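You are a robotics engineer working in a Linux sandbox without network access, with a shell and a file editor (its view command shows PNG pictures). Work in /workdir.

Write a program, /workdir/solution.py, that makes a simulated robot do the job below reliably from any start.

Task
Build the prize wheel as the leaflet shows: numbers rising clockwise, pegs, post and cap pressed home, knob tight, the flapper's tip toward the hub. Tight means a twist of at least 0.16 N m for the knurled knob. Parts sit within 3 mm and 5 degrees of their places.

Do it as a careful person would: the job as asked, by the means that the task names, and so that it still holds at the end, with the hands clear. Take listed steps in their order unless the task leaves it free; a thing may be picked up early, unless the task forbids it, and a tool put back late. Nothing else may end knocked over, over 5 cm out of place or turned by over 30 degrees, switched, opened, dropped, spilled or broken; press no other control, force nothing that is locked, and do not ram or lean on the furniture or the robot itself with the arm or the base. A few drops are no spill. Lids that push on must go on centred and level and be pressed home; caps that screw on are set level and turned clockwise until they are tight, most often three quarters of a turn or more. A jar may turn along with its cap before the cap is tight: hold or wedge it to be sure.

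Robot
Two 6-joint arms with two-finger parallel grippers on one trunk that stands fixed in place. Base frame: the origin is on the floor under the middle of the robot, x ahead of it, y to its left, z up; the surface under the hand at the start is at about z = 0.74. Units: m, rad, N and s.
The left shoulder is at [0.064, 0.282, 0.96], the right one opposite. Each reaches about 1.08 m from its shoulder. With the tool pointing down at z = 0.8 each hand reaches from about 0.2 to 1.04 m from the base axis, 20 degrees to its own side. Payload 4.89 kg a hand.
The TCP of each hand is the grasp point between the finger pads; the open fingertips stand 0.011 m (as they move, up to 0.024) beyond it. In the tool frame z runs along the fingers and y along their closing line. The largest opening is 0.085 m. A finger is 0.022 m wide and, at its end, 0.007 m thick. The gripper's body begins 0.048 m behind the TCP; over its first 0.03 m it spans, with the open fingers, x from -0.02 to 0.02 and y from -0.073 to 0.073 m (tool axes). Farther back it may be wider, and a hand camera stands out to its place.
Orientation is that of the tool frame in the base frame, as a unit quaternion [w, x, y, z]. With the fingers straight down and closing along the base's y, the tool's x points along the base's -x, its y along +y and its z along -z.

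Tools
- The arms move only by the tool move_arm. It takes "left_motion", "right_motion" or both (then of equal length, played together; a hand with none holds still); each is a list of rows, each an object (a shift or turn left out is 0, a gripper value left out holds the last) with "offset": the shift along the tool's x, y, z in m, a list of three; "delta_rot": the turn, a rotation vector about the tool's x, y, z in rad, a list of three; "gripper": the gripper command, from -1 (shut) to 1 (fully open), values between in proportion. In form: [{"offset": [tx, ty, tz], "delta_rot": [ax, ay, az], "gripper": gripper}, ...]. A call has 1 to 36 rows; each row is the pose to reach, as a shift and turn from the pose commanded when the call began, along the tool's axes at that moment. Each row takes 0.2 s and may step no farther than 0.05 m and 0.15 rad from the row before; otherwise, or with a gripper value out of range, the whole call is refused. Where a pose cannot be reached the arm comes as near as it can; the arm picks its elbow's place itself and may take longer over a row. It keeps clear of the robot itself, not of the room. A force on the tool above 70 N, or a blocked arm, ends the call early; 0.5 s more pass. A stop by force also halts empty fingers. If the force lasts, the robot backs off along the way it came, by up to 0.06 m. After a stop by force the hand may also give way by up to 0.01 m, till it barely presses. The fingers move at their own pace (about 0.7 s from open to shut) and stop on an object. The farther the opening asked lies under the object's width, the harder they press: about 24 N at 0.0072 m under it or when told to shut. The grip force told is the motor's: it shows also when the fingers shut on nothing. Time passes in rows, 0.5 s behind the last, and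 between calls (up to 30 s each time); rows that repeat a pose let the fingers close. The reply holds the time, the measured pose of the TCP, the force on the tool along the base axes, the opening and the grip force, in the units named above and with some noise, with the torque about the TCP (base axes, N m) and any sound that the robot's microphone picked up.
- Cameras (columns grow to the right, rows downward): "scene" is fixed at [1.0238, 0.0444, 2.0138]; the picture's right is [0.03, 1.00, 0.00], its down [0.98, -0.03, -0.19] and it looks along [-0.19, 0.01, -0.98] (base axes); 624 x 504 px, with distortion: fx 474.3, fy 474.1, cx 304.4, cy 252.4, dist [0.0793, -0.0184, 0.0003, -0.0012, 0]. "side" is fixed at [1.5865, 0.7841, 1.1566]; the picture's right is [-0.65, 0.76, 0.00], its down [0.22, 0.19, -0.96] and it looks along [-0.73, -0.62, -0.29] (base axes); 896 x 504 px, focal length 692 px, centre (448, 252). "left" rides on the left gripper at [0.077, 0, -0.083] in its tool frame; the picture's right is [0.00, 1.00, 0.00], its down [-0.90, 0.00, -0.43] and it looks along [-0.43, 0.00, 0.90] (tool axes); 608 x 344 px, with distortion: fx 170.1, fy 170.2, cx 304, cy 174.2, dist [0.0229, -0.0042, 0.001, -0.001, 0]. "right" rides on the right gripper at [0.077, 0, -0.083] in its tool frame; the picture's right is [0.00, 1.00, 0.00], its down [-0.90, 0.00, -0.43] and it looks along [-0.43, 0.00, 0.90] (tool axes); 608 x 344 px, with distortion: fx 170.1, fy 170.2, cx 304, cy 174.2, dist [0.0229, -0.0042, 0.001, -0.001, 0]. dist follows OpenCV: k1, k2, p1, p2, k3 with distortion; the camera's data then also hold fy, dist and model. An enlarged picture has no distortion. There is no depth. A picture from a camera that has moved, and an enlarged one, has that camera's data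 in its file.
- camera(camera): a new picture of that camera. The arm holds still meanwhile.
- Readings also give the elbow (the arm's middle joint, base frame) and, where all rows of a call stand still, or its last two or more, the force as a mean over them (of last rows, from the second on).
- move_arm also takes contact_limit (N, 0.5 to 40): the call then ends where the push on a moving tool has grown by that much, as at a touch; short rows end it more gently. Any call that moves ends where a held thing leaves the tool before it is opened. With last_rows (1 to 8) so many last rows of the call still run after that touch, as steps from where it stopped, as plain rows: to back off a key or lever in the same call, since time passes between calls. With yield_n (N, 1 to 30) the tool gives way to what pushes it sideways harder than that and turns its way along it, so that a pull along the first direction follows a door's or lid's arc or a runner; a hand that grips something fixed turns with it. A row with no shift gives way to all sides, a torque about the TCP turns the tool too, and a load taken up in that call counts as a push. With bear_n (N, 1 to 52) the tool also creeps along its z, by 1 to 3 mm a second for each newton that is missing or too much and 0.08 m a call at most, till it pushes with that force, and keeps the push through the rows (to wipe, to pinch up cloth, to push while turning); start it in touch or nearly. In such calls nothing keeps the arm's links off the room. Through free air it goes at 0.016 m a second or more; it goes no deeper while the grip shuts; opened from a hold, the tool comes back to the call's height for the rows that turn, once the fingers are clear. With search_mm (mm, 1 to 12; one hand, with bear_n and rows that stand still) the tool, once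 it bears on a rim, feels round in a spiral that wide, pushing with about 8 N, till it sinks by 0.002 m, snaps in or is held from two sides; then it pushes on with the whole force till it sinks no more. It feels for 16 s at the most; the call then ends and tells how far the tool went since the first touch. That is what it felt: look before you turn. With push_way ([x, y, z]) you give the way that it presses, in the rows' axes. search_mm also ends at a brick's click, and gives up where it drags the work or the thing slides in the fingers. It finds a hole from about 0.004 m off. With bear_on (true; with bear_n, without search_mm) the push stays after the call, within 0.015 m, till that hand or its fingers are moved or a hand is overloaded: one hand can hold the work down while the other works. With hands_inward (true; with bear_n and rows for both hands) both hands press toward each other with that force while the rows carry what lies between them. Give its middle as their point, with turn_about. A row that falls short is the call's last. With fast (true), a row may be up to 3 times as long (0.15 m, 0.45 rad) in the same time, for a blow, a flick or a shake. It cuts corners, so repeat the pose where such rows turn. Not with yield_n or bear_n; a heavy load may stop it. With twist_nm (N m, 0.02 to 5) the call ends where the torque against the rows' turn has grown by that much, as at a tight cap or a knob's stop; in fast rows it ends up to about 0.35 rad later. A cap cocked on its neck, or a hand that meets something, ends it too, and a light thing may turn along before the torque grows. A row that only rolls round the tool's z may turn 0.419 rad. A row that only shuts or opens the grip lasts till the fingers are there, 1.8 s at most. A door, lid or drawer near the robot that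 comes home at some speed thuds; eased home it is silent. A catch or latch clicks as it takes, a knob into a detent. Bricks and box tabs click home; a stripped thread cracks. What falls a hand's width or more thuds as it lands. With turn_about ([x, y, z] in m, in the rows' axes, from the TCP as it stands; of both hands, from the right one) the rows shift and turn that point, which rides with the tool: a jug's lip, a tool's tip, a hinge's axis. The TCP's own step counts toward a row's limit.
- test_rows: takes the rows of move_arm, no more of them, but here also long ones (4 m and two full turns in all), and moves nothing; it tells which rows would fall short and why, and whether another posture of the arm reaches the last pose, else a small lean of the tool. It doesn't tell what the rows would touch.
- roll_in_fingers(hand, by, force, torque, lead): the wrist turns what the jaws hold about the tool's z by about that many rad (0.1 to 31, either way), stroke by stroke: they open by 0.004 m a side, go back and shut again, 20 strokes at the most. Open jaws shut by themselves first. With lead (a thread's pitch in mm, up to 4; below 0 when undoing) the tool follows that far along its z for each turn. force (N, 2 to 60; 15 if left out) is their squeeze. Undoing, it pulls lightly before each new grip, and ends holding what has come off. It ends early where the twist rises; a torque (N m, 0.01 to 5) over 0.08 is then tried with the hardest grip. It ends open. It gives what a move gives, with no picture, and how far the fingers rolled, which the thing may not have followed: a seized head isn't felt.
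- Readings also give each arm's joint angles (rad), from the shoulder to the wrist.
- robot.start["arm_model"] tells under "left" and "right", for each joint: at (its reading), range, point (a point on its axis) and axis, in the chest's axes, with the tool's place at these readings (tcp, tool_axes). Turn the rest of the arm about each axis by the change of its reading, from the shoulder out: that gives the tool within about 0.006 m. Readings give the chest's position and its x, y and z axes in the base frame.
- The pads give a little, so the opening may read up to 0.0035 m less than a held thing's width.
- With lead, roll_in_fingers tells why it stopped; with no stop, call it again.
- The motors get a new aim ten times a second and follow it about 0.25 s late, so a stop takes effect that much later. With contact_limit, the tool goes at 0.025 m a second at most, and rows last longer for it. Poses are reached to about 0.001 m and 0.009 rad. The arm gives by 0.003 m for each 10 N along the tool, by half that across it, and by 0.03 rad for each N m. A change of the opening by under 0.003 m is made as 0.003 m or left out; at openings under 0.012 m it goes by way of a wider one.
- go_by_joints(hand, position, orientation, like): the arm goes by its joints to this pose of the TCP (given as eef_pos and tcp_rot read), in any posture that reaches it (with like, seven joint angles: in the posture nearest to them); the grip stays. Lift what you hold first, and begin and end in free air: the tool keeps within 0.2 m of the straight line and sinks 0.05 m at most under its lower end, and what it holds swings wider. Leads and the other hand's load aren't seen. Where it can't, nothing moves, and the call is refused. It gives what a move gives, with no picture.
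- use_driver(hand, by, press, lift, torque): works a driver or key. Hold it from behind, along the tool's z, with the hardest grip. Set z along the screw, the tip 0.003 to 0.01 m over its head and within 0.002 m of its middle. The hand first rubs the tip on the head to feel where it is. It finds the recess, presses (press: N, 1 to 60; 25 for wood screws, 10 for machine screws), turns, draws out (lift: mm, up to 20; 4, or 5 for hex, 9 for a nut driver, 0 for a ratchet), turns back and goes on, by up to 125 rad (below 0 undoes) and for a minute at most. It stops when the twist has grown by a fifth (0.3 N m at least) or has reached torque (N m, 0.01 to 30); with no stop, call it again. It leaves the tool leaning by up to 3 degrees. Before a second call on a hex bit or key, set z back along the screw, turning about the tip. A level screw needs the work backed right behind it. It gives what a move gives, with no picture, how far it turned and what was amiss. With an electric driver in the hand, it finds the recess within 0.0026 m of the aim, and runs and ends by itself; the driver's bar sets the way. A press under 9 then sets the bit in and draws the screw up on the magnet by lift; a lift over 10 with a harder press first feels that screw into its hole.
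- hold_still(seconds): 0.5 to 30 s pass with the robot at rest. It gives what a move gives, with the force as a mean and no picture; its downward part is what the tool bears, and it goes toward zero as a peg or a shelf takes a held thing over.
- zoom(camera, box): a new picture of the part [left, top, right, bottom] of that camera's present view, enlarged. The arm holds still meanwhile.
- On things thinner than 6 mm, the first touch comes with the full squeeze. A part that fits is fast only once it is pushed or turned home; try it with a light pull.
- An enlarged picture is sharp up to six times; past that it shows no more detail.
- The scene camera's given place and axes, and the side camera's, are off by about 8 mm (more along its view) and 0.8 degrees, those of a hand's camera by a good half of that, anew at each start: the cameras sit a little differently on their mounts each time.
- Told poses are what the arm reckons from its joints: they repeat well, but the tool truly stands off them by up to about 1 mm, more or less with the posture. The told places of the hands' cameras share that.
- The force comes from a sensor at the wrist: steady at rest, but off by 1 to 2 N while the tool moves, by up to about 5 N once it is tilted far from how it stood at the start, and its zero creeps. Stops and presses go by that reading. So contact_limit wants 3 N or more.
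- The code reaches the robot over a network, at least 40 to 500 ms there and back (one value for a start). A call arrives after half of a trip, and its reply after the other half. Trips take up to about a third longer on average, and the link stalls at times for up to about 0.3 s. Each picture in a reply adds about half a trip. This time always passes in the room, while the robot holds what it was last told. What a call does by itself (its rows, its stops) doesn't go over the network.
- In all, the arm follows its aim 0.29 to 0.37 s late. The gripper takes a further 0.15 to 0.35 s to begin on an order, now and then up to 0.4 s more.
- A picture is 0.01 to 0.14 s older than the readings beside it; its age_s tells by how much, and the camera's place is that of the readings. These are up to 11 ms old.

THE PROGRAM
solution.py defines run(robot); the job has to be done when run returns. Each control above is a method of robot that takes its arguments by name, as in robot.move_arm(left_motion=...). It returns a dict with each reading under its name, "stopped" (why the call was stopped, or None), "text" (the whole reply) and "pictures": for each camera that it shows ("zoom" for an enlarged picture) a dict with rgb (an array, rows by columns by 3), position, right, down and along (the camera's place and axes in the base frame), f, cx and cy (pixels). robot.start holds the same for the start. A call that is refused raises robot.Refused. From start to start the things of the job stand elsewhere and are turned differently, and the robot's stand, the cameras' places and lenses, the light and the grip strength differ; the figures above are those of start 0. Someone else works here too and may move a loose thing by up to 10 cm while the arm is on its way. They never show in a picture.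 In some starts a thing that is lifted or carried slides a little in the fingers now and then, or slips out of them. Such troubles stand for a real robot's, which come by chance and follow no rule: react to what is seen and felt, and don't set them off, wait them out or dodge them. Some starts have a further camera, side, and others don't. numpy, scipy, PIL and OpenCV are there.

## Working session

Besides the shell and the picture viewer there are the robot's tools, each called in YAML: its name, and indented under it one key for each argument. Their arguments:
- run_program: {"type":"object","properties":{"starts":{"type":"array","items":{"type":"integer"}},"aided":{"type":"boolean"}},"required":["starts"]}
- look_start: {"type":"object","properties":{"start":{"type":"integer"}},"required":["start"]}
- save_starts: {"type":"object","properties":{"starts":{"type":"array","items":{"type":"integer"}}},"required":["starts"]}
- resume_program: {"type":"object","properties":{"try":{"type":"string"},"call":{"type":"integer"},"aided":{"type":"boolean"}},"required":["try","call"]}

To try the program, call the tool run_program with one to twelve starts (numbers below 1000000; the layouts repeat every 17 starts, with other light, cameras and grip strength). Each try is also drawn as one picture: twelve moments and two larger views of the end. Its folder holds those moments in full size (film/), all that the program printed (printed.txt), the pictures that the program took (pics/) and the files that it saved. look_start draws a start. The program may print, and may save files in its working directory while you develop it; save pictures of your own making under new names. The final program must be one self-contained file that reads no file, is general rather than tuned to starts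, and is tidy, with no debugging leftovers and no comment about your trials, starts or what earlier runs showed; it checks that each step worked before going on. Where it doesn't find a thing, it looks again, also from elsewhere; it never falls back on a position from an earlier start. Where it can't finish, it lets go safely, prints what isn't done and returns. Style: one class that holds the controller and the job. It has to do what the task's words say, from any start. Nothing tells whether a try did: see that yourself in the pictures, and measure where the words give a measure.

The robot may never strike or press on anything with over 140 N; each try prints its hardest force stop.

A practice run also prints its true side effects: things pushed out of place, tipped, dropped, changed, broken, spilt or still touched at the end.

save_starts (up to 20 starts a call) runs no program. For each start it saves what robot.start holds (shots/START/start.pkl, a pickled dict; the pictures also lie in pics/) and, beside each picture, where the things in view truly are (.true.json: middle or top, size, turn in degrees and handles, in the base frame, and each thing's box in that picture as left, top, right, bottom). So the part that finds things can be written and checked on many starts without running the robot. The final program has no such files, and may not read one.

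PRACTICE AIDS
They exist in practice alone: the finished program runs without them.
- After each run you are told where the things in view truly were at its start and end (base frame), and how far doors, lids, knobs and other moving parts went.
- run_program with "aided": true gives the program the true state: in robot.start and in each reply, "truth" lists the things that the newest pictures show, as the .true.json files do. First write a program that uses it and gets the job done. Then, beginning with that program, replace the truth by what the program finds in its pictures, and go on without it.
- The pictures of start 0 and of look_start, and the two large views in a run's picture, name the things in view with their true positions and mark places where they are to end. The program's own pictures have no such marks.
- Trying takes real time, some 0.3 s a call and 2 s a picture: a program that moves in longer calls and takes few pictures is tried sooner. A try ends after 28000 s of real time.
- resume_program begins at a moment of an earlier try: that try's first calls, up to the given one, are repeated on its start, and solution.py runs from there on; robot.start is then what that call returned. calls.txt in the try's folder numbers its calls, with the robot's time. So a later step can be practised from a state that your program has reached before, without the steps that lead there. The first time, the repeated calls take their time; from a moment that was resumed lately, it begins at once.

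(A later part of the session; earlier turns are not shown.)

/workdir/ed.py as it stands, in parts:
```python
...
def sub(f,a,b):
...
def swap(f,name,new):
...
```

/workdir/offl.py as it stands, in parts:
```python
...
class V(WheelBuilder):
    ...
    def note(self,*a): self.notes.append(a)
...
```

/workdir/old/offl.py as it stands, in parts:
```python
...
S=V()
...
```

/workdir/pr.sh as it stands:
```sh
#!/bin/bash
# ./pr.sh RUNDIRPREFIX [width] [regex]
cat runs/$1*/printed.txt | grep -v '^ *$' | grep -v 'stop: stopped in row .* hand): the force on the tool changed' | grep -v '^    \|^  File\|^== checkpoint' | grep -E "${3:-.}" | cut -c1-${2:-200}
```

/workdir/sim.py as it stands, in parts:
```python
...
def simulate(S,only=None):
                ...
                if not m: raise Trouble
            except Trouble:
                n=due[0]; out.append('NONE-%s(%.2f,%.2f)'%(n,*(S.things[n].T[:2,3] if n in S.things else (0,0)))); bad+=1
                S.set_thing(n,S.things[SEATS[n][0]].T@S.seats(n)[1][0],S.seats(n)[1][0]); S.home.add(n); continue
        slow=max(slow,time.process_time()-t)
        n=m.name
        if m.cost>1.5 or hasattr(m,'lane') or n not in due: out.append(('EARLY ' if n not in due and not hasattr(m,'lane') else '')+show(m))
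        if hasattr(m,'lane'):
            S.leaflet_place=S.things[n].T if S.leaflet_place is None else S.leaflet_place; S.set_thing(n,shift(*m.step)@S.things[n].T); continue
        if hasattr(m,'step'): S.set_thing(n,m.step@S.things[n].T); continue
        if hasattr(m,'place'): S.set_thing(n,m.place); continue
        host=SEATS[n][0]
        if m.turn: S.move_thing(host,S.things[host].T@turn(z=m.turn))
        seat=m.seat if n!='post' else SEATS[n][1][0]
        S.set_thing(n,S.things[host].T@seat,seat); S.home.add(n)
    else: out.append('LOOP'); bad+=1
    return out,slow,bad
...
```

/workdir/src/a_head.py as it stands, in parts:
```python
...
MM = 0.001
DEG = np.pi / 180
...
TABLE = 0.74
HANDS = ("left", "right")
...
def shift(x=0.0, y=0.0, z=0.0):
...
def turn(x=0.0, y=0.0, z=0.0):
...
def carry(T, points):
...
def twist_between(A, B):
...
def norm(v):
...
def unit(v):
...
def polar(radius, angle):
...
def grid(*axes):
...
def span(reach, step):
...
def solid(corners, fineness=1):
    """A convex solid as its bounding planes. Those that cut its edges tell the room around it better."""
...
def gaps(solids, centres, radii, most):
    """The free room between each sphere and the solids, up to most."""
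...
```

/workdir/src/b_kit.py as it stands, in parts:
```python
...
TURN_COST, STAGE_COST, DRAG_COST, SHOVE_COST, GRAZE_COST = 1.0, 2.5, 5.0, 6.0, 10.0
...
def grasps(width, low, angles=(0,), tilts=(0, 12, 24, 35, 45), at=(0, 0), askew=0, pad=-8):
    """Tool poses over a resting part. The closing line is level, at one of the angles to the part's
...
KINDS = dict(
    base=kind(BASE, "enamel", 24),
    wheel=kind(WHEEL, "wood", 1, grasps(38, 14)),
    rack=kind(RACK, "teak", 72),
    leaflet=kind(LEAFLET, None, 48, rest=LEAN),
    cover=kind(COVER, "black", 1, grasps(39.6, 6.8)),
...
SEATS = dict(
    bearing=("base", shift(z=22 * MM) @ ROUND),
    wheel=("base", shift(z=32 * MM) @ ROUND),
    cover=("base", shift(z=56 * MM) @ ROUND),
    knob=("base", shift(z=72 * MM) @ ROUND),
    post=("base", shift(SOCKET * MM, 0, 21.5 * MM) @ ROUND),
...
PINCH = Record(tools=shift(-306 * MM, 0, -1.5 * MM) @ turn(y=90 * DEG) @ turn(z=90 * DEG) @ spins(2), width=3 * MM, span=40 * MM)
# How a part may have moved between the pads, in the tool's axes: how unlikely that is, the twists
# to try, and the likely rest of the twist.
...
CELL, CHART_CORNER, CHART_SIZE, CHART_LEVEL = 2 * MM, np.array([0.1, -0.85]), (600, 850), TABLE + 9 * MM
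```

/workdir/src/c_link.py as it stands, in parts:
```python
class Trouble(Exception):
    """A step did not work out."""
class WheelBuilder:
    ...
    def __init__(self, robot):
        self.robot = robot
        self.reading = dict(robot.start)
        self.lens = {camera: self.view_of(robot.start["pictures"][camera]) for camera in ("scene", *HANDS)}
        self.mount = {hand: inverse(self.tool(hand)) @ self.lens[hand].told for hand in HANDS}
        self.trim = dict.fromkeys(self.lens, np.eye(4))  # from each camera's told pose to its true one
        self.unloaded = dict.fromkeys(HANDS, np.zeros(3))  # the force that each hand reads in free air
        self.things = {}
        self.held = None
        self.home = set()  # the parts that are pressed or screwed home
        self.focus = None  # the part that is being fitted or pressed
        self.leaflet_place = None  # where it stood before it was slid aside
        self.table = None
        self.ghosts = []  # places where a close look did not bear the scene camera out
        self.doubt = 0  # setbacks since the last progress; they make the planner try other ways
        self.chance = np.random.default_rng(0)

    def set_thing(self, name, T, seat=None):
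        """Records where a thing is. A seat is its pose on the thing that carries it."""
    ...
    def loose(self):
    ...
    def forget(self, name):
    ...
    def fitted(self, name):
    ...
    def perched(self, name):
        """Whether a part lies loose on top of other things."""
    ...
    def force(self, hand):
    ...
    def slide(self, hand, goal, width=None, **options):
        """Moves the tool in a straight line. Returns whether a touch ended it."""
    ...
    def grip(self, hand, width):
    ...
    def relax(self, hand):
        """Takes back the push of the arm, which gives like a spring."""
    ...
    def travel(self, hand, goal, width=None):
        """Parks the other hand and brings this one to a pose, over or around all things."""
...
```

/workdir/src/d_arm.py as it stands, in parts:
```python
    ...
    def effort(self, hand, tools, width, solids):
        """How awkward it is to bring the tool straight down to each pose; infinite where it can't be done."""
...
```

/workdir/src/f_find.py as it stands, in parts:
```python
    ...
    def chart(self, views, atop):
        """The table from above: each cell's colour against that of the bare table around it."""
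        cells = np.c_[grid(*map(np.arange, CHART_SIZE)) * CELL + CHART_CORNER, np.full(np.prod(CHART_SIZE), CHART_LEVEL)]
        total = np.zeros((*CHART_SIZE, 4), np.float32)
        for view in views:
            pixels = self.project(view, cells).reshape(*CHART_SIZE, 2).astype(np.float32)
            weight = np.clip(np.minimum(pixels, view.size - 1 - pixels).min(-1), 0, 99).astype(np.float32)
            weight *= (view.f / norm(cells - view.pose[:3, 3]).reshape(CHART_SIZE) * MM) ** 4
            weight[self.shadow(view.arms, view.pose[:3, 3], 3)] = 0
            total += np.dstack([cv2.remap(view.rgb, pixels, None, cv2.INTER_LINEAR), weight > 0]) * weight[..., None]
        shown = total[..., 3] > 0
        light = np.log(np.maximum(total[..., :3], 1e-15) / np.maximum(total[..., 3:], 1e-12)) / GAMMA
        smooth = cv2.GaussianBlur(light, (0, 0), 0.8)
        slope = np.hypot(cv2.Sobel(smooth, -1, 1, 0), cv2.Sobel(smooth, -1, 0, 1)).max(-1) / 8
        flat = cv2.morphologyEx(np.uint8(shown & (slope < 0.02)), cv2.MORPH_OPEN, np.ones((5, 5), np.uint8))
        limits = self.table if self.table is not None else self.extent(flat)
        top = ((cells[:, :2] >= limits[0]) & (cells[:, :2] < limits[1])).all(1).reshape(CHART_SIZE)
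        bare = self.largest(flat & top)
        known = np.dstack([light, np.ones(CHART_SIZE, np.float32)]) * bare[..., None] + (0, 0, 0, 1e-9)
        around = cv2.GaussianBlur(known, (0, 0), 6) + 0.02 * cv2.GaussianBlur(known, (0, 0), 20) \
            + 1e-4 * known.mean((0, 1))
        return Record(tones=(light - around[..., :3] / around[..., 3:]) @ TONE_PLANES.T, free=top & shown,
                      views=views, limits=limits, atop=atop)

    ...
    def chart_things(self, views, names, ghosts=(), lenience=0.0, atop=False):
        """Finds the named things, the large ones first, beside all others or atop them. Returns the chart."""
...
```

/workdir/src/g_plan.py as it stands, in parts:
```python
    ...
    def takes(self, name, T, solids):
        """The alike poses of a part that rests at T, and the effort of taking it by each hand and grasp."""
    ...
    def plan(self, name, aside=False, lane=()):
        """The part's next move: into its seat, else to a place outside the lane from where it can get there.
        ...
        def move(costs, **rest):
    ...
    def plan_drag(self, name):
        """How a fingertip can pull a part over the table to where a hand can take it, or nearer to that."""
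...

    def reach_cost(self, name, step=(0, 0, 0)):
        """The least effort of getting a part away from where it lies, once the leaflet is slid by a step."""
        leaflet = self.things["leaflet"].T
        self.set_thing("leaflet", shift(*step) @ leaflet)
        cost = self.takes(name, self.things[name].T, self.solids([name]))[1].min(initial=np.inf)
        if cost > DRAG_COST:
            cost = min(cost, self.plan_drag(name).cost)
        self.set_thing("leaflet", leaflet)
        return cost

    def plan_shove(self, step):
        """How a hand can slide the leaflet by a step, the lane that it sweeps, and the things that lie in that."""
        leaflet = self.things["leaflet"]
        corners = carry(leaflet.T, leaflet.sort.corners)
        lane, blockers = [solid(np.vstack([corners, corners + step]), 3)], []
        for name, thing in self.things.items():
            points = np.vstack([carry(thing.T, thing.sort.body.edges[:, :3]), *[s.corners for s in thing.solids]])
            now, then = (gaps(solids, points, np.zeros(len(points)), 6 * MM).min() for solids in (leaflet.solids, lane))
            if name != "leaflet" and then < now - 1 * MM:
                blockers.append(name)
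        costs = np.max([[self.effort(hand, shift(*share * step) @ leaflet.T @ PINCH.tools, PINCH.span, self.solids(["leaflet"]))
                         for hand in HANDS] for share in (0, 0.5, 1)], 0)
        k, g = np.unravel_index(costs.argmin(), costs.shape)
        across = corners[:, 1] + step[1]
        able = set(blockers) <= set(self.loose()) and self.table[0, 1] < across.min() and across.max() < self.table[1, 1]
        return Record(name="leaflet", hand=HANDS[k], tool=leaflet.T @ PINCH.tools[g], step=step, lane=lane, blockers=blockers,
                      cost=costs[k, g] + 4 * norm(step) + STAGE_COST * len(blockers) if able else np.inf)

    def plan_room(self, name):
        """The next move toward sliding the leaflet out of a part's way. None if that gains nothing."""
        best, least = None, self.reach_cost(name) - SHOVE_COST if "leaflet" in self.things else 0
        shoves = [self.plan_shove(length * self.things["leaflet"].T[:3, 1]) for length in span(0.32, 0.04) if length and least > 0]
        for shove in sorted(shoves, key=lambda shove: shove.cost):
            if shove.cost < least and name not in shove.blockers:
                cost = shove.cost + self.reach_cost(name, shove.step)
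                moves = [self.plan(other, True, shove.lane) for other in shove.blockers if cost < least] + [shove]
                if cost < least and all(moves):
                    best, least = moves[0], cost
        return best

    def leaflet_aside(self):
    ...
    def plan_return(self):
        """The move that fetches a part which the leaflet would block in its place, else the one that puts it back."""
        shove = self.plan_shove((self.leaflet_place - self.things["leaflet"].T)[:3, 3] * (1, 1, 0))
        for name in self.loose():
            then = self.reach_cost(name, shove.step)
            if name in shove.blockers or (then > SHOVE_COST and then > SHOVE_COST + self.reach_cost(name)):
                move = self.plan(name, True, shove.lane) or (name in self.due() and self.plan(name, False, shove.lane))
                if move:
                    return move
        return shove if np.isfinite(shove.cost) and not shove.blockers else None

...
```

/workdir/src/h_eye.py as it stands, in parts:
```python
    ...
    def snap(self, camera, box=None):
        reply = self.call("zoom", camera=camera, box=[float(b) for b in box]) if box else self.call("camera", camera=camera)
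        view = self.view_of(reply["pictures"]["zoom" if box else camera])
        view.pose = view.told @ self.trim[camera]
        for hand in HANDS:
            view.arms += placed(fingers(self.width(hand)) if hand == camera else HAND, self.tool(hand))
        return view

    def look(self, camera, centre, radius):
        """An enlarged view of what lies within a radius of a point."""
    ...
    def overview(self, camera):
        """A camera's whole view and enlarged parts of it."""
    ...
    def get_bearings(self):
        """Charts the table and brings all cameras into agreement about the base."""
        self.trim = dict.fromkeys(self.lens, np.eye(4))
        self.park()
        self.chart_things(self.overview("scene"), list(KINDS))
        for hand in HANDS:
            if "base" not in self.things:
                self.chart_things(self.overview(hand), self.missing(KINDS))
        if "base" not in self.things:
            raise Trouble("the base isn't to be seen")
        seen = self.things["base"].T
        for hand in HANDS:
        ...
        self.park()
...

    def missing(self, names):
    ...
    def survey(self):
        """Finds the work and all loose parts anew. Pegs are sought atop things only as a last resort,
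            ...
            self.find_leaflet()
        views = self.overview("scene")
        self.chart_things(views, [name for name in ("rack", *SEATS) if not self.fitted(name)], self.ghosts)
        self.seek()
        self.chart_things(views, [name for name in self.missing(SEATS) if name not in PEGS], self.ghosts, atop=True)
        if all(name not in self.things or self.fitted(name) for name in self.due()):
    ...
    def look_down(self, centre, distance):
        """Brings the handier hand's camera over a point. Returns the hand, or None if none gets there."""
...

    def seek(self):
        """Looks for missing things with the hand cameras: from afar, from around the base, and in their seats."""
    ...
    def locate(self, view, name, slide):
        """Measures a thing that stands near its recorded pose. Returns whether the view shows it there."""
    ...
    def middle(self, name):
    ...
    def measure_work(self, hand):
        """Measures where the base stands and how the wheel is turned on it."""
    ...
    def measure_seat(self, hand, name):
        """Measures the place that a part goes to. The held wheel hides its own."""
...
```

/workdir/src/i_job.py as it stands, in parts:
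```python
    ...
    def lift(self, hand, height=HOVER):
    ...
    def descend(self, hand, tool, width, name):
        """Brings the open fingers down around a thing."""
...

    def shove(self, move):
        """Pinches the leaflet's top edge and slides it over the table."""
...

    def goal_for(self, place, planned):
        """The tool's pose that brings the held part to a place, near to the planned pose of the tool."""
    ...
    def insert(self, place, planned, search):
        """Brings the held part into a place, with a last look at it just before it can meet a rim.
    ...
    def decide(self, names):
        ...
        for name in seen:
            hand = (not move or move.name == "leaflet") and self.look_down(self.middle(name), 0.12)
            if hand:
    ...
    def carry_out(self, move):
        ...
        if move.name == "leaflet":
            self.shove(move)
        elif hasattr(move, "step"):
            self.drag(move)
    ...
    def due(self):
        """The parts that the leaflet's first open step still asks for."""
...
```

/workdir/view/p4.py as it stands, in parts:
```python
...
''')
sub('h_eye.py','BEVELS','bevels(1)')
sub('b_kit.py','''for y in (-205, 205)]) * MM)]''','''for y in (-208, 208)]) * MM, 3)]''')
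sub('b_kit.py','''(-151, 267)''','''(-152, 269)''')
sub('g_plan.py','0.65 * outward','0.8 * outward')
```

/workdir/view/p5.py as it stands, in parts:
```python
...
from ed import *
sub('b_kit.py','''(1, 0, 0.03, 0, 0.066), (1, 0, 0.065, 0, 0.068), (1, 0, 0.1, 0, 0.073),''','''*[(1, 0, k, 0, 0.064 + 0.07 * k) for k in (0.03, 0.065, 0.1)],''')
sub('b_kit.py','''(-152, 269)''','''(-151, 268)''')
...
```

```bash
cd /workdir && cat > /tmp/e1.py <<'EOF'
from ed import *
sub('b_kit.py','''# How a part may have moved between the pads''','''# The grasps by which the base is slid a little, on its axle or on the hub that this carries, if it keeps the fingers from a part.
BASE_GRIPS = {name: grasps(width, low, (-25, 0, 25, 155, 180, 205), (0,))
              for name, width, low in (("base", 10, 38), ("wheel", 38, 50), ("cover", 39.6, 63))}
BASE_LEEWAY = 42 * MM
# How a part may have moved between the pads''')
sub('c_link.py','''        self.table = None
''','''        self.base_shift = np.zeros(3)  # how far the base has been slid
        self.table = None
''')
swap('g_plan.py','reach_cost','''
    def reach_cost(self, name, shove=None):
        """The least effort of getting a part away from where it lies, now or after a shove."""
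        if shove:
            before = self.things[shove.name].T
            self.set_thing(shove.name, shift(*shove.step) @ before)
            cost = self.reach_cost(name)
            self.set_thing(shove.name, before)
            return cost
        cost = self.takes(name, self.things[name].T, self.solids([name]))[1].min(initial=np.inf)
        return min(cost, self.plan_drag(name).cost) if cost > DRAG_COST else cost
''')
swap('g_plan.py','plan_shove','''
    def plan_shove(self, movers, solids, step, tools, width):
        """How a hand can slide a thing, with those on it, by a step; the lane that its solids sweep, and the
        things that lie in that."""
        lane, blockers = [solid(np.vstack([s.corners, s.corners + step]), 3) for s in solids], []
        for name, thing in self.things.items():
            points = np.vstack([carry(thing.T, thing.sort.body.edges[:, :3]), *[s.corners for s in thing.solids]])
            now, then = (gaps(some, points, np.zeros(len(points)), 6 * MM).min() for some in (solids, lane))
            if name not in movers and then < now - 1 * MM:
                blockers.append(name)
        costs = np.max([[self.effort(hand, shift(*share * step) @ tools, width, self.solids(movers)) for hand in HANDS]
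                        for share in (0, 0.5, 1)], 0)
        k, g = np.unravel_index(costs.argmin(), costs.shape)
        cost = costs[k, g] + 4 * norm(step) + STAGE_COST * len(blockers) if set(blockers) <= set(self.loose()) else np.inf
        return Record(name=movers[0], hand=HANDS[k], tool=tools[g], width=width, step=step, lane=lane, blockers=blockers, cost=cost)

    def leaflet_shove(self, step):
        leaflet = self.things["leaflet"]
        shove = self.plan_shove(["leaflet"], leaflet.solids, step, leaflet.T @ PINCH.tools, PINCH.span)
        across = leaflet.solids[0].corners[:, 1] + step[1]
        if across.min() < self.table[0, 1] or across.max() > self.table[1, 1]:
            shove.cost = np.inf
        return shove

    def base_shove(self, step):
        base, movers = self.things["base"], ["base", *filter(self.fitted, SEATS)]
        holds = BASE_GRIPS[[name for name in BASE_GRIPS if name in movers][-1]]
        frame = shift(*base.T[:2, 3], TABLE) @ turn(z=np.arctan2(step[1], step[0]) - 90 * DEG)
        solids = base.solids[:3] + (self.things["wheel"].solids if "wheel" in movers else [])
        shove = self.plan_shove(movers, solids, step, frame @ np.array([hold.tool for hold in holds]), holds[0].width + 12 * MM)
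        shove.cost += STAGE_COST + 50 * norm(step)
        return shove

    def shoves(self, name):
        """The ways of sliding the leaflet along its foot, and the base a little away from a part that lies next to it."""
        away = self.middle(name) - self.things["base"].T[:3, 3]
        if "leaflet" in self.things:
            yield from (self.leaflet_shove(length * self.things["leaflet"].T[:3, 1]) for length in span(0.32, 0.04) if length)
        if norm(away) < 0.2 and not self.perched(name):
            for length, angle in grid((15 * MM, 25 * MM, 40 * MM), np.arctan2(away[1], away[0]) + span(90 * DEG, 30 * DEG)):
                step = np.r_[-polar(length, angle), 0]
                if norm(self.base_shift + step) < BASE_LEEWAY:
                    yield self.base_shove(step)
''')
swap('g_plan.py','plan_room','''
    def plan_room(self, name):
        """The next move toward sliding the leaflet or the base out of a part's way. None if that gains nothing."""
        best, least = None, self.reach_cost(name) - SHOVE_COST
        for shove in sorted(self.shoves(name), key=lambda shove: shove.cost) if least > 0 else ():
            if shove.cost < least and name not in shove.blockers:
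                cost = shove.cost + self.reach_cost(name, shove)
                moves = [self.plan(other, True, shove.lane) for other in shove.blockers if cost < least] + [shove]
                if cost < least and all(moves):
                    best, least = moves[0], cost
        return best
''')
sub('g_plan.py','shove = self.plan_shove((self.leaflet_place','shove = self.leaflet_shove((self.leaflet_place')
sub('g_plan.py','then = self.reach_cost(name, shove.step)','then = self.reach_cost(name, shove)')
sub('i_job.py','    def shove(self, move):','    def slide_leaflet(self, move):')
sub('i_job.py','''    def goal_for(self''','''    def slide_base(self, move):
        """Grips the axle, or the hub on it, and slides the base over the table."""
        hand, before = move.hand, self.things["base"].T
        self.travel(hand, shift(z=70 * MM) @ move.tool, move.width)
        self.measure_work(hand)
        tool = shift(*(self.things["base"].T - before)[:2, 3]) @ move.tool
        self.descend(hand, tool, move.width, "base")
        self.grip(hand, 0)
        self.slide(hand, shift(*move.step + 3 * MM * unit(move.step)) @ tool, contact_limit=38)
        self.note("slid", twist_between(tool, self.tool(hand)) / MM, self.force(hand))
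        self.relax(hand)
        step = (self.tool(hand) - tool)[:3, 3] * (1, 1, 0)
        self.base_shift += step
        self.set_thing("base", shift(*step) @ self.things["base"].T)
        self.grip(hand, move.width)
        self.lift(hand, 70 * MM)
        self.measure_seat(hand, "post")
        if norm(step) < norm(move.step) / 2:
            raise Trouble("the base doesn't slide")
        self.survey()

    def goal_for(self''')
sub('i_job.py','''            self.shove(move)
''','''            self.slide_leaflet(move)
        elif move.name == "base":
            self.slide_base(move)
''')
sub('i_job.py','(not move or move.name == "leaflet")','(not move or move.name not in SEATS)')
sub('h_eye.py','''        view.pose = view.told @ self.trim[camera]
        for hand in HANDS:
            view.arms +=''','''        view.pose, view.handheld = view.told @ self.trim[camera], camera in HANDS
        for hand in HANDS:
            view.arms +=''')
sub('f_find.py','''        top = ((cells[:, :2] >= limits[0]) & (cells[:, :2] < limits[1])).all(1).reshape(CHART_SIZE)
''','''        rim = 20 * MM * views[0].handheld  # in a grazing view the table's edge passes for things
        top = ((cells[:, :2] >= limits[0] + rim) & (cells[:, :2] < limits[1] - rim)).all(1).reshape(CHART_SIZE)
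''')
sub('h_eye.py','''        views = self.overview("scene")
        self.chart_things(views, [name for name in ("rack", *SEATS) if not self.fitted(name)], self.ghosts)
        self.seek()
''','''        views, before = self.overview("scene"), {name: self.things[name].T for name in self.loose()}
        self.chart_things(views, [name for name in ("rack", *SEATS) if not self.fitted(name)], self.ghosts)
        for name, T in before.items():
            self.look_back([other for other in self.missing(SEATS) if KINDS[other] is KINDS[name]], T)
        self.seek()
''')
sub('h_eye.py','''    def seek(self):''','''    def look_back(self, names, T):
        """Looks with a hand camera whether one of some alike, missing parts still lies where one was last seen."""
        known = [*self.ghosts, *[thing.T[:3, 3] for thing in self.things.values()]]
        hand = names and norm(known - T[:3, 3]).min() > 6 * MM and self.look_down(T[:3, 3], 0.12)
        if hand:
            self.set_thing(names[0], T)
            if not self.locate(self.look(hand, self.middle(names[0]), KINDS[names[0]].radius + 25 * MM), names[0], 14 * MM):
                self.forget(names[0])

    def seek(self):''')
sub('h_eye.py','''                    self.chart_things(self.overview(hand), self.missing(KINDS))
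        for name in self.missing(self.due()):''','''                    self.chart_things(self.overview(hand), self.missing(KINDS), self.ghosts)
        for name in self.missing(self.due()):''')
EOF
python3 - <<'EOF'
import sys; sys.path.insert(0,'/workdir')
exec(open('/tmp/e1.py').read())
EOF
python3 build.py && ls runs/050_start242/ | grep state | head -40; ./pr.sh 050_start242 170 'Setback|plan|seek|locate peg' | head -70
```

```text
2204 lines
state0001.pkl
state0059.pkl
state0070.pkl
state0091.pkl
state0108.pkl
state0124.pkl
state0135.pkl
state0152.pkl
state0162.pkl
state0180.pkl
state0195.pkl
state0211.pkl
state0226.pkl
state0245.pkl
state0265.pkl
state0282.pkl
state0294.pkl
state0313.pkl
state0325.pkl
state0344.pkl
state0370.pkl
state0396.pkl
state0422.pkl
state0448.pkl
state0474.pkl
state0500.pkl
state0526.pkl
state0552.pkl
state0584.pkl
[44 61s] plan bearing left  tilt -12 w48 cost 0.3 turn 0 
[59 93s] plan peg 3 left  tilt 35 w10 cost 2.8 turn 0 [0.6  0.25]
[62 100s] locate peg 3 0.9794 (918.5 -87.3 4.8 h105.2 t90.0) v006
[70 116s] plan peg 6 right  tilt 0 w36 cost 2.5 turn 0 [0.6  0.06]
[73 124s] locate peg 6 0.9898 (667.3 -49.8 4.9 h-97.6 t90.0) v007
Setback: the fingers missed the peg 6.
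[91 136s] plan wheel right  tilt -12 w38 cost 0.4 turn 0 
[108 175s] plan segment 1 left  tilt -35 w53 cost 0.8 turn 0 
[124 200s] plan segment 2 left  tilt 0 w53 cost 1.3 turn 120 
[135 225s] plan segment 2 left  tilt 0 w53 cost 0.1 turn 0 
[152 252s] plan segment 3 left  tilt -12 w53 cost 1.5 turn 90 
[162 274s] plan segment 3 left  tilt -12 w53 cost 0.3 turn 0 
[180 305s] plan segment 4 left  tilt -12 w53 cost 0.3 turn 0 
[195 324s] plan segment 5 right  tilt 0 w53 cost 1.1 turn 0 
[211 353s] plan segment 6 right  tilt 0 w53 cost 0.1 turn 0 
[226 373s] plan peg 1 left  tilt 45 w10 cost 0.2 turn 0 
[229 381s] locate peg 1 0.9435 (599.0 250.4 4.8 h0.5 t90.0) v047
[245 403s] plan peg 5 right  tilt 45 w10 cost 0.4 turn 0 
[248 412s] locate peg 5 0.9869 (743.9 -335.9 4.9 h-66.5 t90.0) v052
[265 436s] plan peg 3 left  tilt 35 w10 cost 0.7 turn 0 
[268 445s] locate peg 3 0.9874 (819.0 64.7 4.8 h52.2 t90.0) v057
[282 465s] plan peg 4 right  tilt 0 w36 cost 2.8 turn 0 [ 0.56 -0.62]
[285 474s] locate peg 4 0.9604 (719.4 -299.5 4.8 h158.3 t90.0) v062
[294 493s] plan peg 4 right  tilt 45 w10 cost 0.3 turn 0 
[296 497s] locate peg 4 0.9792 (560.7 -622.8 4.9 h-30.1 t90.0) v063
[313 521s] plan peg 2 right  tilt 35 w10 cost 3.0 turn 0 [ 0.61 -0.55]
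[316 529s] locate peg 2 0.9961 (446.1 -419.6 5.0 h150.8 t90.0) v068
[325 546s] plan peg 2 right  tilt 45 w10 cost 0.4 turn 0 
[328 554s] locate peg 2 0.9976 (610.3 -551.4 5.0 h-59.8 t90.0) v069
[346 583s] locate peg 6 0.9562 (767.2 -7.1 5.0 h-104.3 t90.0) v074
Setback: no hand can take the peg 6.
[360 590s] seek ['peg 6'] left
[370 590s] plan peg 6 right  tilt -25 w10 cost 4.3 turn 0 [ 0.6  -0.56]
[372 605s] locate peg 6 0.4444 (995.9 -732.0 11.5 h-176.0 t86.2) v076
Setback: the peg 6 isn't where it was.
[386 612s] seek ['peg 6'] left
[396 612s] plan peg 6 right  tilt -20 w10 cost 4.5 turn 0 [ 0.6  -0.57]
[398 627s] locate peg 6 0.3857 (1002.8 -738.0 21.5 h-173.1 t85.3) v078
Setback: the peg 6 isn't where it was.
[412 634s] seek ['peg 6'] left
[422 634s] plan peg 6 right  tilt -20 w10 cost 4.7 turn 0 [0.65 0.05]
[424 648s] locate peg 6 0.5426 (970.0 -733.3 30.2 h-2.5 t85.7) v080
Setback: the peg 6 isn't where it was.
[438 655s] seek ['peg 6'] left
[448 655s] plan peg 6 right  tilt -35 w10 cost 4.6 turn 0 [ 0.57 -0.65]
[450 670s] locate peg 6 0.4815 (991.8 -728.2 29.9 h-2.6 t92.4) v082
Setback: the peg 6 isn't where it was.
[464 677s] seek ['peg 6'] left
[474 677s] plan peg 6 right  tilt -35 w10 cost 4.5 turn 0 [ 0.56 -0.62]
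[476 692s] locate peg 6 0.4552 (999.0 -734.0 23.8 h-7.3 t91.7) v084
Setback: the peg 6 isn't where it was.
[490 699s] seek ['peg 6'] left
[500 699s] plan peg 6 right  tilt -35 w10 cost 4.7 turn 0 [ 0.56 -0.64]
[502 714s] locate peg 6 0.4627 (1007.0 -736.0 18.8 h-13.3 t97.2) v086
Setback: the peg 6 isn't where it was.
[516 720s] seek ['peg 6'] left
[526 720s] plan peg 6 right  tilt -25 w10 cost 5.1 turn 0 [0.62 0.27]
[528 735s] locate peg 6 0.4897 (1016.3 -738.2 18.2 h-7.5 t91.7) v088
Setback: the peg 6 isn't where it was.
[542 742s] seek ['peg 6'] left
[552 742s] plan peg 6 right  tilt 25 w10 cost 5.0 turn 0 [0.64 0.09]
[555 759s] locate peg 6 1 (952.5 -673.2 11.7 h11.5 t89.9) v090
Setback: the fingers missed the peg 6.
[574 774s] seek ['peg 6'] left
[584 774s] plan peg 6 right  tilt -25 w10 cost 5.6 turn 0 [ 0.61 -0.55]
[586 790s] locate peg 6 0.5024 (1000.0 -737.6 15.9 h0.5 t92.4) v092
Setback: the peg 6 isn't where it was.
```

```bash
cd /workdir && python3 - <<'EOF'
import re
s=open('sim.py').read()
s=s.replace("S.leaflet_place=S.things[n].T if S.leaflet_place is None else S.leaflet_place; S.set_thing(n,shift(*m.step)@S.things[n].T); continue",
"S.leaflet_place=S.things[n].T if S.leaflet_place is None and n=='leaflet' else S.leaflet_place; S.base_shift=S.base_shift+m.step*(n=='base'); S.set_thing(n,shift(*m.step)@S.things[n].T); continue")
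open('sim.py','w').write(s)
EOF
timeout 550 python3 sim.py runs/050_start242/state0091.pkl runs/050_start242/state0344.pkl; grep -l SHOVE runs/*/printed.txt | tail
```

```text
runs/050_start242/state0091.pkl 6s slowest 2.1 base:RSHOVE(0.01,-0.00)/3.5 EARLY peg6:L+0 w10/2.6>(0.66,0.00) seg2:L+0 w53/1.7T150 seg3:L-12 w53/1.5T90 peg4:R+0 w36/4.1>(0.62,0.15) peg4:L+35 w10/1.6T-60 peg2:R+35 w10/3.4>(0.58,-0.61)
runs/050_start242/state0344.pkl 3s slowest 5.3 base:RSHOVE(0.02,-0.02)/3.9 peg6:L-20 w10/3.9>(0.60,0.29)
runs/045_start213/printed.txt
runs/046_start211/printed.txt
runs/047_start231/printed.txt
runs/049_start181/printed.txt
```

```bash
cd /workdir && python3 build.py state=runs/050_start242/state0091.pkl stop=wheel
```

```text
2204 lines
```

resume_program:
  try: "050_start242"
  call: 91

```text
start 242: the program ran to its end; ended at 227 s after 59 calls; force stops 0; side effects: none; picture: runs/053_start242/film.png
truly, at the start (base frame, m): thrust bearing middle [0.838, 0.269, 0.745], turned 108.0 degrees; wooden wheel middle [0.964, -0.426, 0.752], turned -37.0 degrees; red segment middle [0.999, 0.02, 0.746], turned 147.0 degrees; yellow segment middle [0.733, 0.332, 0.746], turned 89.0 degrees; green segment middle [0.987, 0.363, 0.746], turned 11.0 degrees; white segment middle [0.522, 0.197, 0.746], turned 96.0 degrees; blue segment middle [0.538, 0.331, 0.746], turned 1.0 degrees; orange segment middle [0.694, 0.094, 0.746], turned 75.0 degrees; hub cover middle [0.707, -0.469, 0.748], turned 95.0 degrees; red flapper middle [0.604, -0.012, 0.745], turned 180.0 degrees; brass peg middle [0.665, -0.068, 0.745], turned -98.0 degrees; brass peg middle [0.751, -0.353, 0.745], turned -67.0 degrees; brass peg middle [0.914, -0.071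, 0.745], turned 105.0 degrees; brass peg middle [0.702, -0.293, 0.745], turned 158.0 degrees; brass peg middle [0.431, -0.411, 0.745], turned 151.0 degrees; brass peg middle [0.83, 0.078, 0.745], turned 52.0 degrees
truly, at the end (base frame, m): thrust bearing middle [0.792, -0.152, 0.767], turned 79.0 degrees; wooden wheel middle [0.792, -0.152, 0.784], turned -21.0 degrees; red segment middle [0.999, 0.02, 0.746], turned 147.0 degrees; yellow segment middle [0.733, 0.332, 0.746], turned 89.0 degrees; green segment middle [0.987, 0.363, 0.746], turned 11.0 degrees; white segment middle [0.522, 0.197, 0.746], turned 96.0 degrees; blue segment middle [0.538, 0.331, 0.746], turned 1.0 degrees; orange segment middle [0.694, 0.094, 0.746], turned 75.0 degrees; hub cover middle [0.707, -0.469, 0.748], turned 95.0 degrees; red flapper middle [0.604, -0.012, 0.745], turned 180.0 degrees; brass peg middle [0.617, 0.049, 0.745], turned -121.0 degrees; brass peg middle [0.751, -0.353, 0.745], turned -67.0 degrees; brass peg middle [0.617, 0.249, 0.745], turned 89.0 degrees; brass peg middle [0.702, -0.293, 0.745], turned 158.0 degrees; brass peg middle [0.83, 0.078, 0.745], turned 52.0 degrees; knurled knob middle [0.902, 0.137, 0.749], turned -26.0 degrees
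locate wheel 0.8993 (964.6 -425.9 -0.4 h-7.2 t0.0) v017
[138 209s] at grasp [ 0.14  0.58 -0.48  0.84  1.15 -7.95] [ 0.3 -0.8  0.5]
[139 211s] grip 0.0376 0.038 [-0.3 -1.8  0.6]
[143 217s] load wheel 0.9157 (792.3 -152.7 91.6 h16.5 t0.1) v018 [-0.27 -0.01  0.14 -0.14  0.05  1.09]
   stop: stopped in row 3 (right hand): the force on the tool changed by as much as was asked; the commanded pose now l
[144 221s] down wheel -0.1029 [-0.5 -0.5  1.6] [ 0.4   1.    7.9   0.76 -2.01 -2.14]
[150 227s] locate wheel 0.9576 (791.7 -151.8 31.8 h69.0 t0.0) v019
== checkpoint 150 real 87
real 87 s, 150 calls
```

```bash
cd /workdir && ./pr.sh 053_start242 200; python3 build.py state=runs/050_start242/state0344.pkl stop=cover
```

```text
[93 144s] locate wheel 0.9766 (964.5 -425.8 -0.2 h-7.2 t0.0) v010
[93 144s] plan base right SHOVE [ 0.   -0.01] cost 3.5
[95 148s] locate base 0.9348 (790.0 -140.1 0.1 h90.1 t0.0) v011
[97 152s] at grasp [-0.1  -0.24  0.06  4.42 -3.53 -4.47] [ 0.5  0.4 -0.1]
[99 155s] slid [  1.6  -11.84   0.36   7.95   0.9    1.5 ] [-4.7 17.2  0.5]
[105 162s] locate base 0.924 (791.7 -152.3 0.1 h91.1 t0.0) v012
[106 162s] socket base 0.7797 (792.1 -152.0 -0.0 h91.4 t0.0) v013 [-0.35  0.25 -0.16]
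[108 167s] work base 0.9482 (791.7 -152.2 -0.0 h91.2 t0.0)
[109 167s] locate leaflet 0.9991 (561.9 -119.9 -0.1 h0.3 t61.0) v014
[119 167s] plan peg 6 right  tilt 0 w36 cost 2.6 turn 0 [0.6  0.06]
[121 182s] locate peg 6 0.6865 (767.4 -7.0 5.0 h-104.5 t90.0) v015
[121 182s] plan peg 6 right rough tilt 0 w36 cost 3.6 turn 0 [0.6  0.06]
[123 184s] locate peg 6 0.7333 (767.4 -6.9 4.9 h-104.3 t90.0) v016
[125 187s] at grasp [-0.33 -0.14 -0.09  2.23  1.74  3.2 ] [-0.1 -0.1  0.3]
[127 190s] grip 0.0359 0.036 [-0.4  1.9  3.2]
[132 199s] laid peg 6 0.02805
[134 202s] plan wheel right  tilt -12 w38 cost 0.2 turn 0 
[136 206s] locate wheel 0.8993 (964.6 -425.9 -0.4 h-7.2 t0.0) v017
[138 209s] at grasp [ 0.14  0.58 -0.48  0.84  1.15 -7.95] [ 0.3 -0.8  0.5]
[139 211s] grip 0.0376 0.038 [-0.3 -1.8  0.6]
[143 217s] load wheel 0.9157 (792.3 -152.7 91.6 h16.5 t0.1) v018 [-0.27 -0.01  0.14 -0.14  0.05  1.09]
[144 221s] down wheel -0.1029 [-0.5 -0.5  1.6] [ 0.4   1.    7.9   0.76 -2.01 -2.14]
[150 227s] locate wheel 0.9576 (791.7 -151.8 31.8 h69.0 t0.0) v019
real 87 s, 150 calls
2204 lines
```

resume_program:
  try: "050_start242"
  call: 344

```text
start 242: the program ran to its end; ended at 998 s after 314 calls; force stops 0; side effects: none; picture: runs/054_start242/film.png
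truly, at the start (base frame, m): thrust bearing middle [0.838, 0.269, 0.745], turned 108.0 degrees; wooden wheel middle [0.964, -0.426, 0.752], turned -37.0 degrees; red segment middle [0.999, 0.02, 0.746], turned 147.0 degrees; yellow segment middle [0.733, 0.332, 0.746], turned 89.0 degrees; green segment middle [0.987, 0.363, 0.746], turned 11.0 degrees; white segment middle [0.522, 0.197, 0.746], turned 96.0 degrees; blue segment middle [0.538, 0.331, 0.746], turned 1.0 degrees; orange segment middle [0.694, 0.094, 0.746], turned 75.0 degrees; hub cover middle [0.707, -0.469, 0.748], turned 95.0 degrees; red flapper middle [0.604, -0.012, 0.745], turned 180.0 degrees; brass peg middle [0.665, -0.068, 0.745], turned -98.0 degrees; brass peg middle [0.751, -0.353, 0.745], turned -67.0 degrees; brass peg middle [0.914, -0.071, 0.745], turned 105.0 degrees; brass peg middle [0.702, -0.293, 0.745], turned 158.0 degrees; brass peg middle [0.431, -0.411, 0.745], turned 151.0 degrees; brass peg middle [0.83, 0.078, 0.745], turned 52.0 degrees
truly, at the end (base frame, m): thrust bearing middle [0.808, -0.158, 0.767], turned 120.0 degrees; wooden wheel middle [0.808, -0.159, 0.784], turned -89.0 degrees; red segment middle [0.87, -0.193, 0.79], turned 62.0 degrees; yellow segment middle [0.809, -0.231, 0.79], turned 1.0 degrees; green segment middle [0.747, -0.196, 0.79], turned -59.0 degrees; white segment middle [0.745, -0.124, 0.79], turned -118.0 degrees; blue segment middle [0.806, -0.087, 0.79], turned -179.0 degrees; orange segment middle [0.868, -0.122, 0.79], turned 121.0 degrees; hub cover middle [0.808, -0.158, 0.804], turned 127.0 degrees; red flapper middle [0.604, -0.012, 0.745], turned 180.0 degrees; brass peg middle [0.86, -0.063, 0.792], turned 113.0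 degrees; brass peg middle [0.917, -0.156, 0.792], turned -48.0 degrees; brass peg middle [0.699, -0.161, 0.792], turned -157.0 degrees; brass peg middle [0.864, -0.252, 0.792], turned 12.0 degrees; brass peg middle [0.755, -0.254, 0.792], turned -170.0 degrees; brass peg middle [0.751, -0.065, 0.792], turned 171.0 degrees
4 -0.1  0. ]
[651 989s] locate wheel 0.9767 (807.6 -158.4 31.2 h1.5 t0.0) v153
[653 991s] load cover 0.9437 (807.7 -159.2 92.8 h16.6 t0.4) v154 [ 0.49 -0.26 -0.23 -1.41 -1.17 -0.22]
   stop: stopped in row 3 (right hand): the force on the tool changed by as much as was asked; the commanded pose now l
[654 994s] down cover 0.4159 [0.  0.3 2. ] [-0.33  0.25  8.42  4.65 -2.77  5.55]
[657 997s] locate wheel 1 (807.5 -158.8 31.2 h1.5 t0.0) v155
[658 997s] inspect cover 0.9744 (807.6 -158.0 56.3 h91.8 t0.0) v156 [ 0.12 -0.06  0.25  0.    0.    0.  ]
== checkpoint 658 real 679
real 679 s, 658 calls
```

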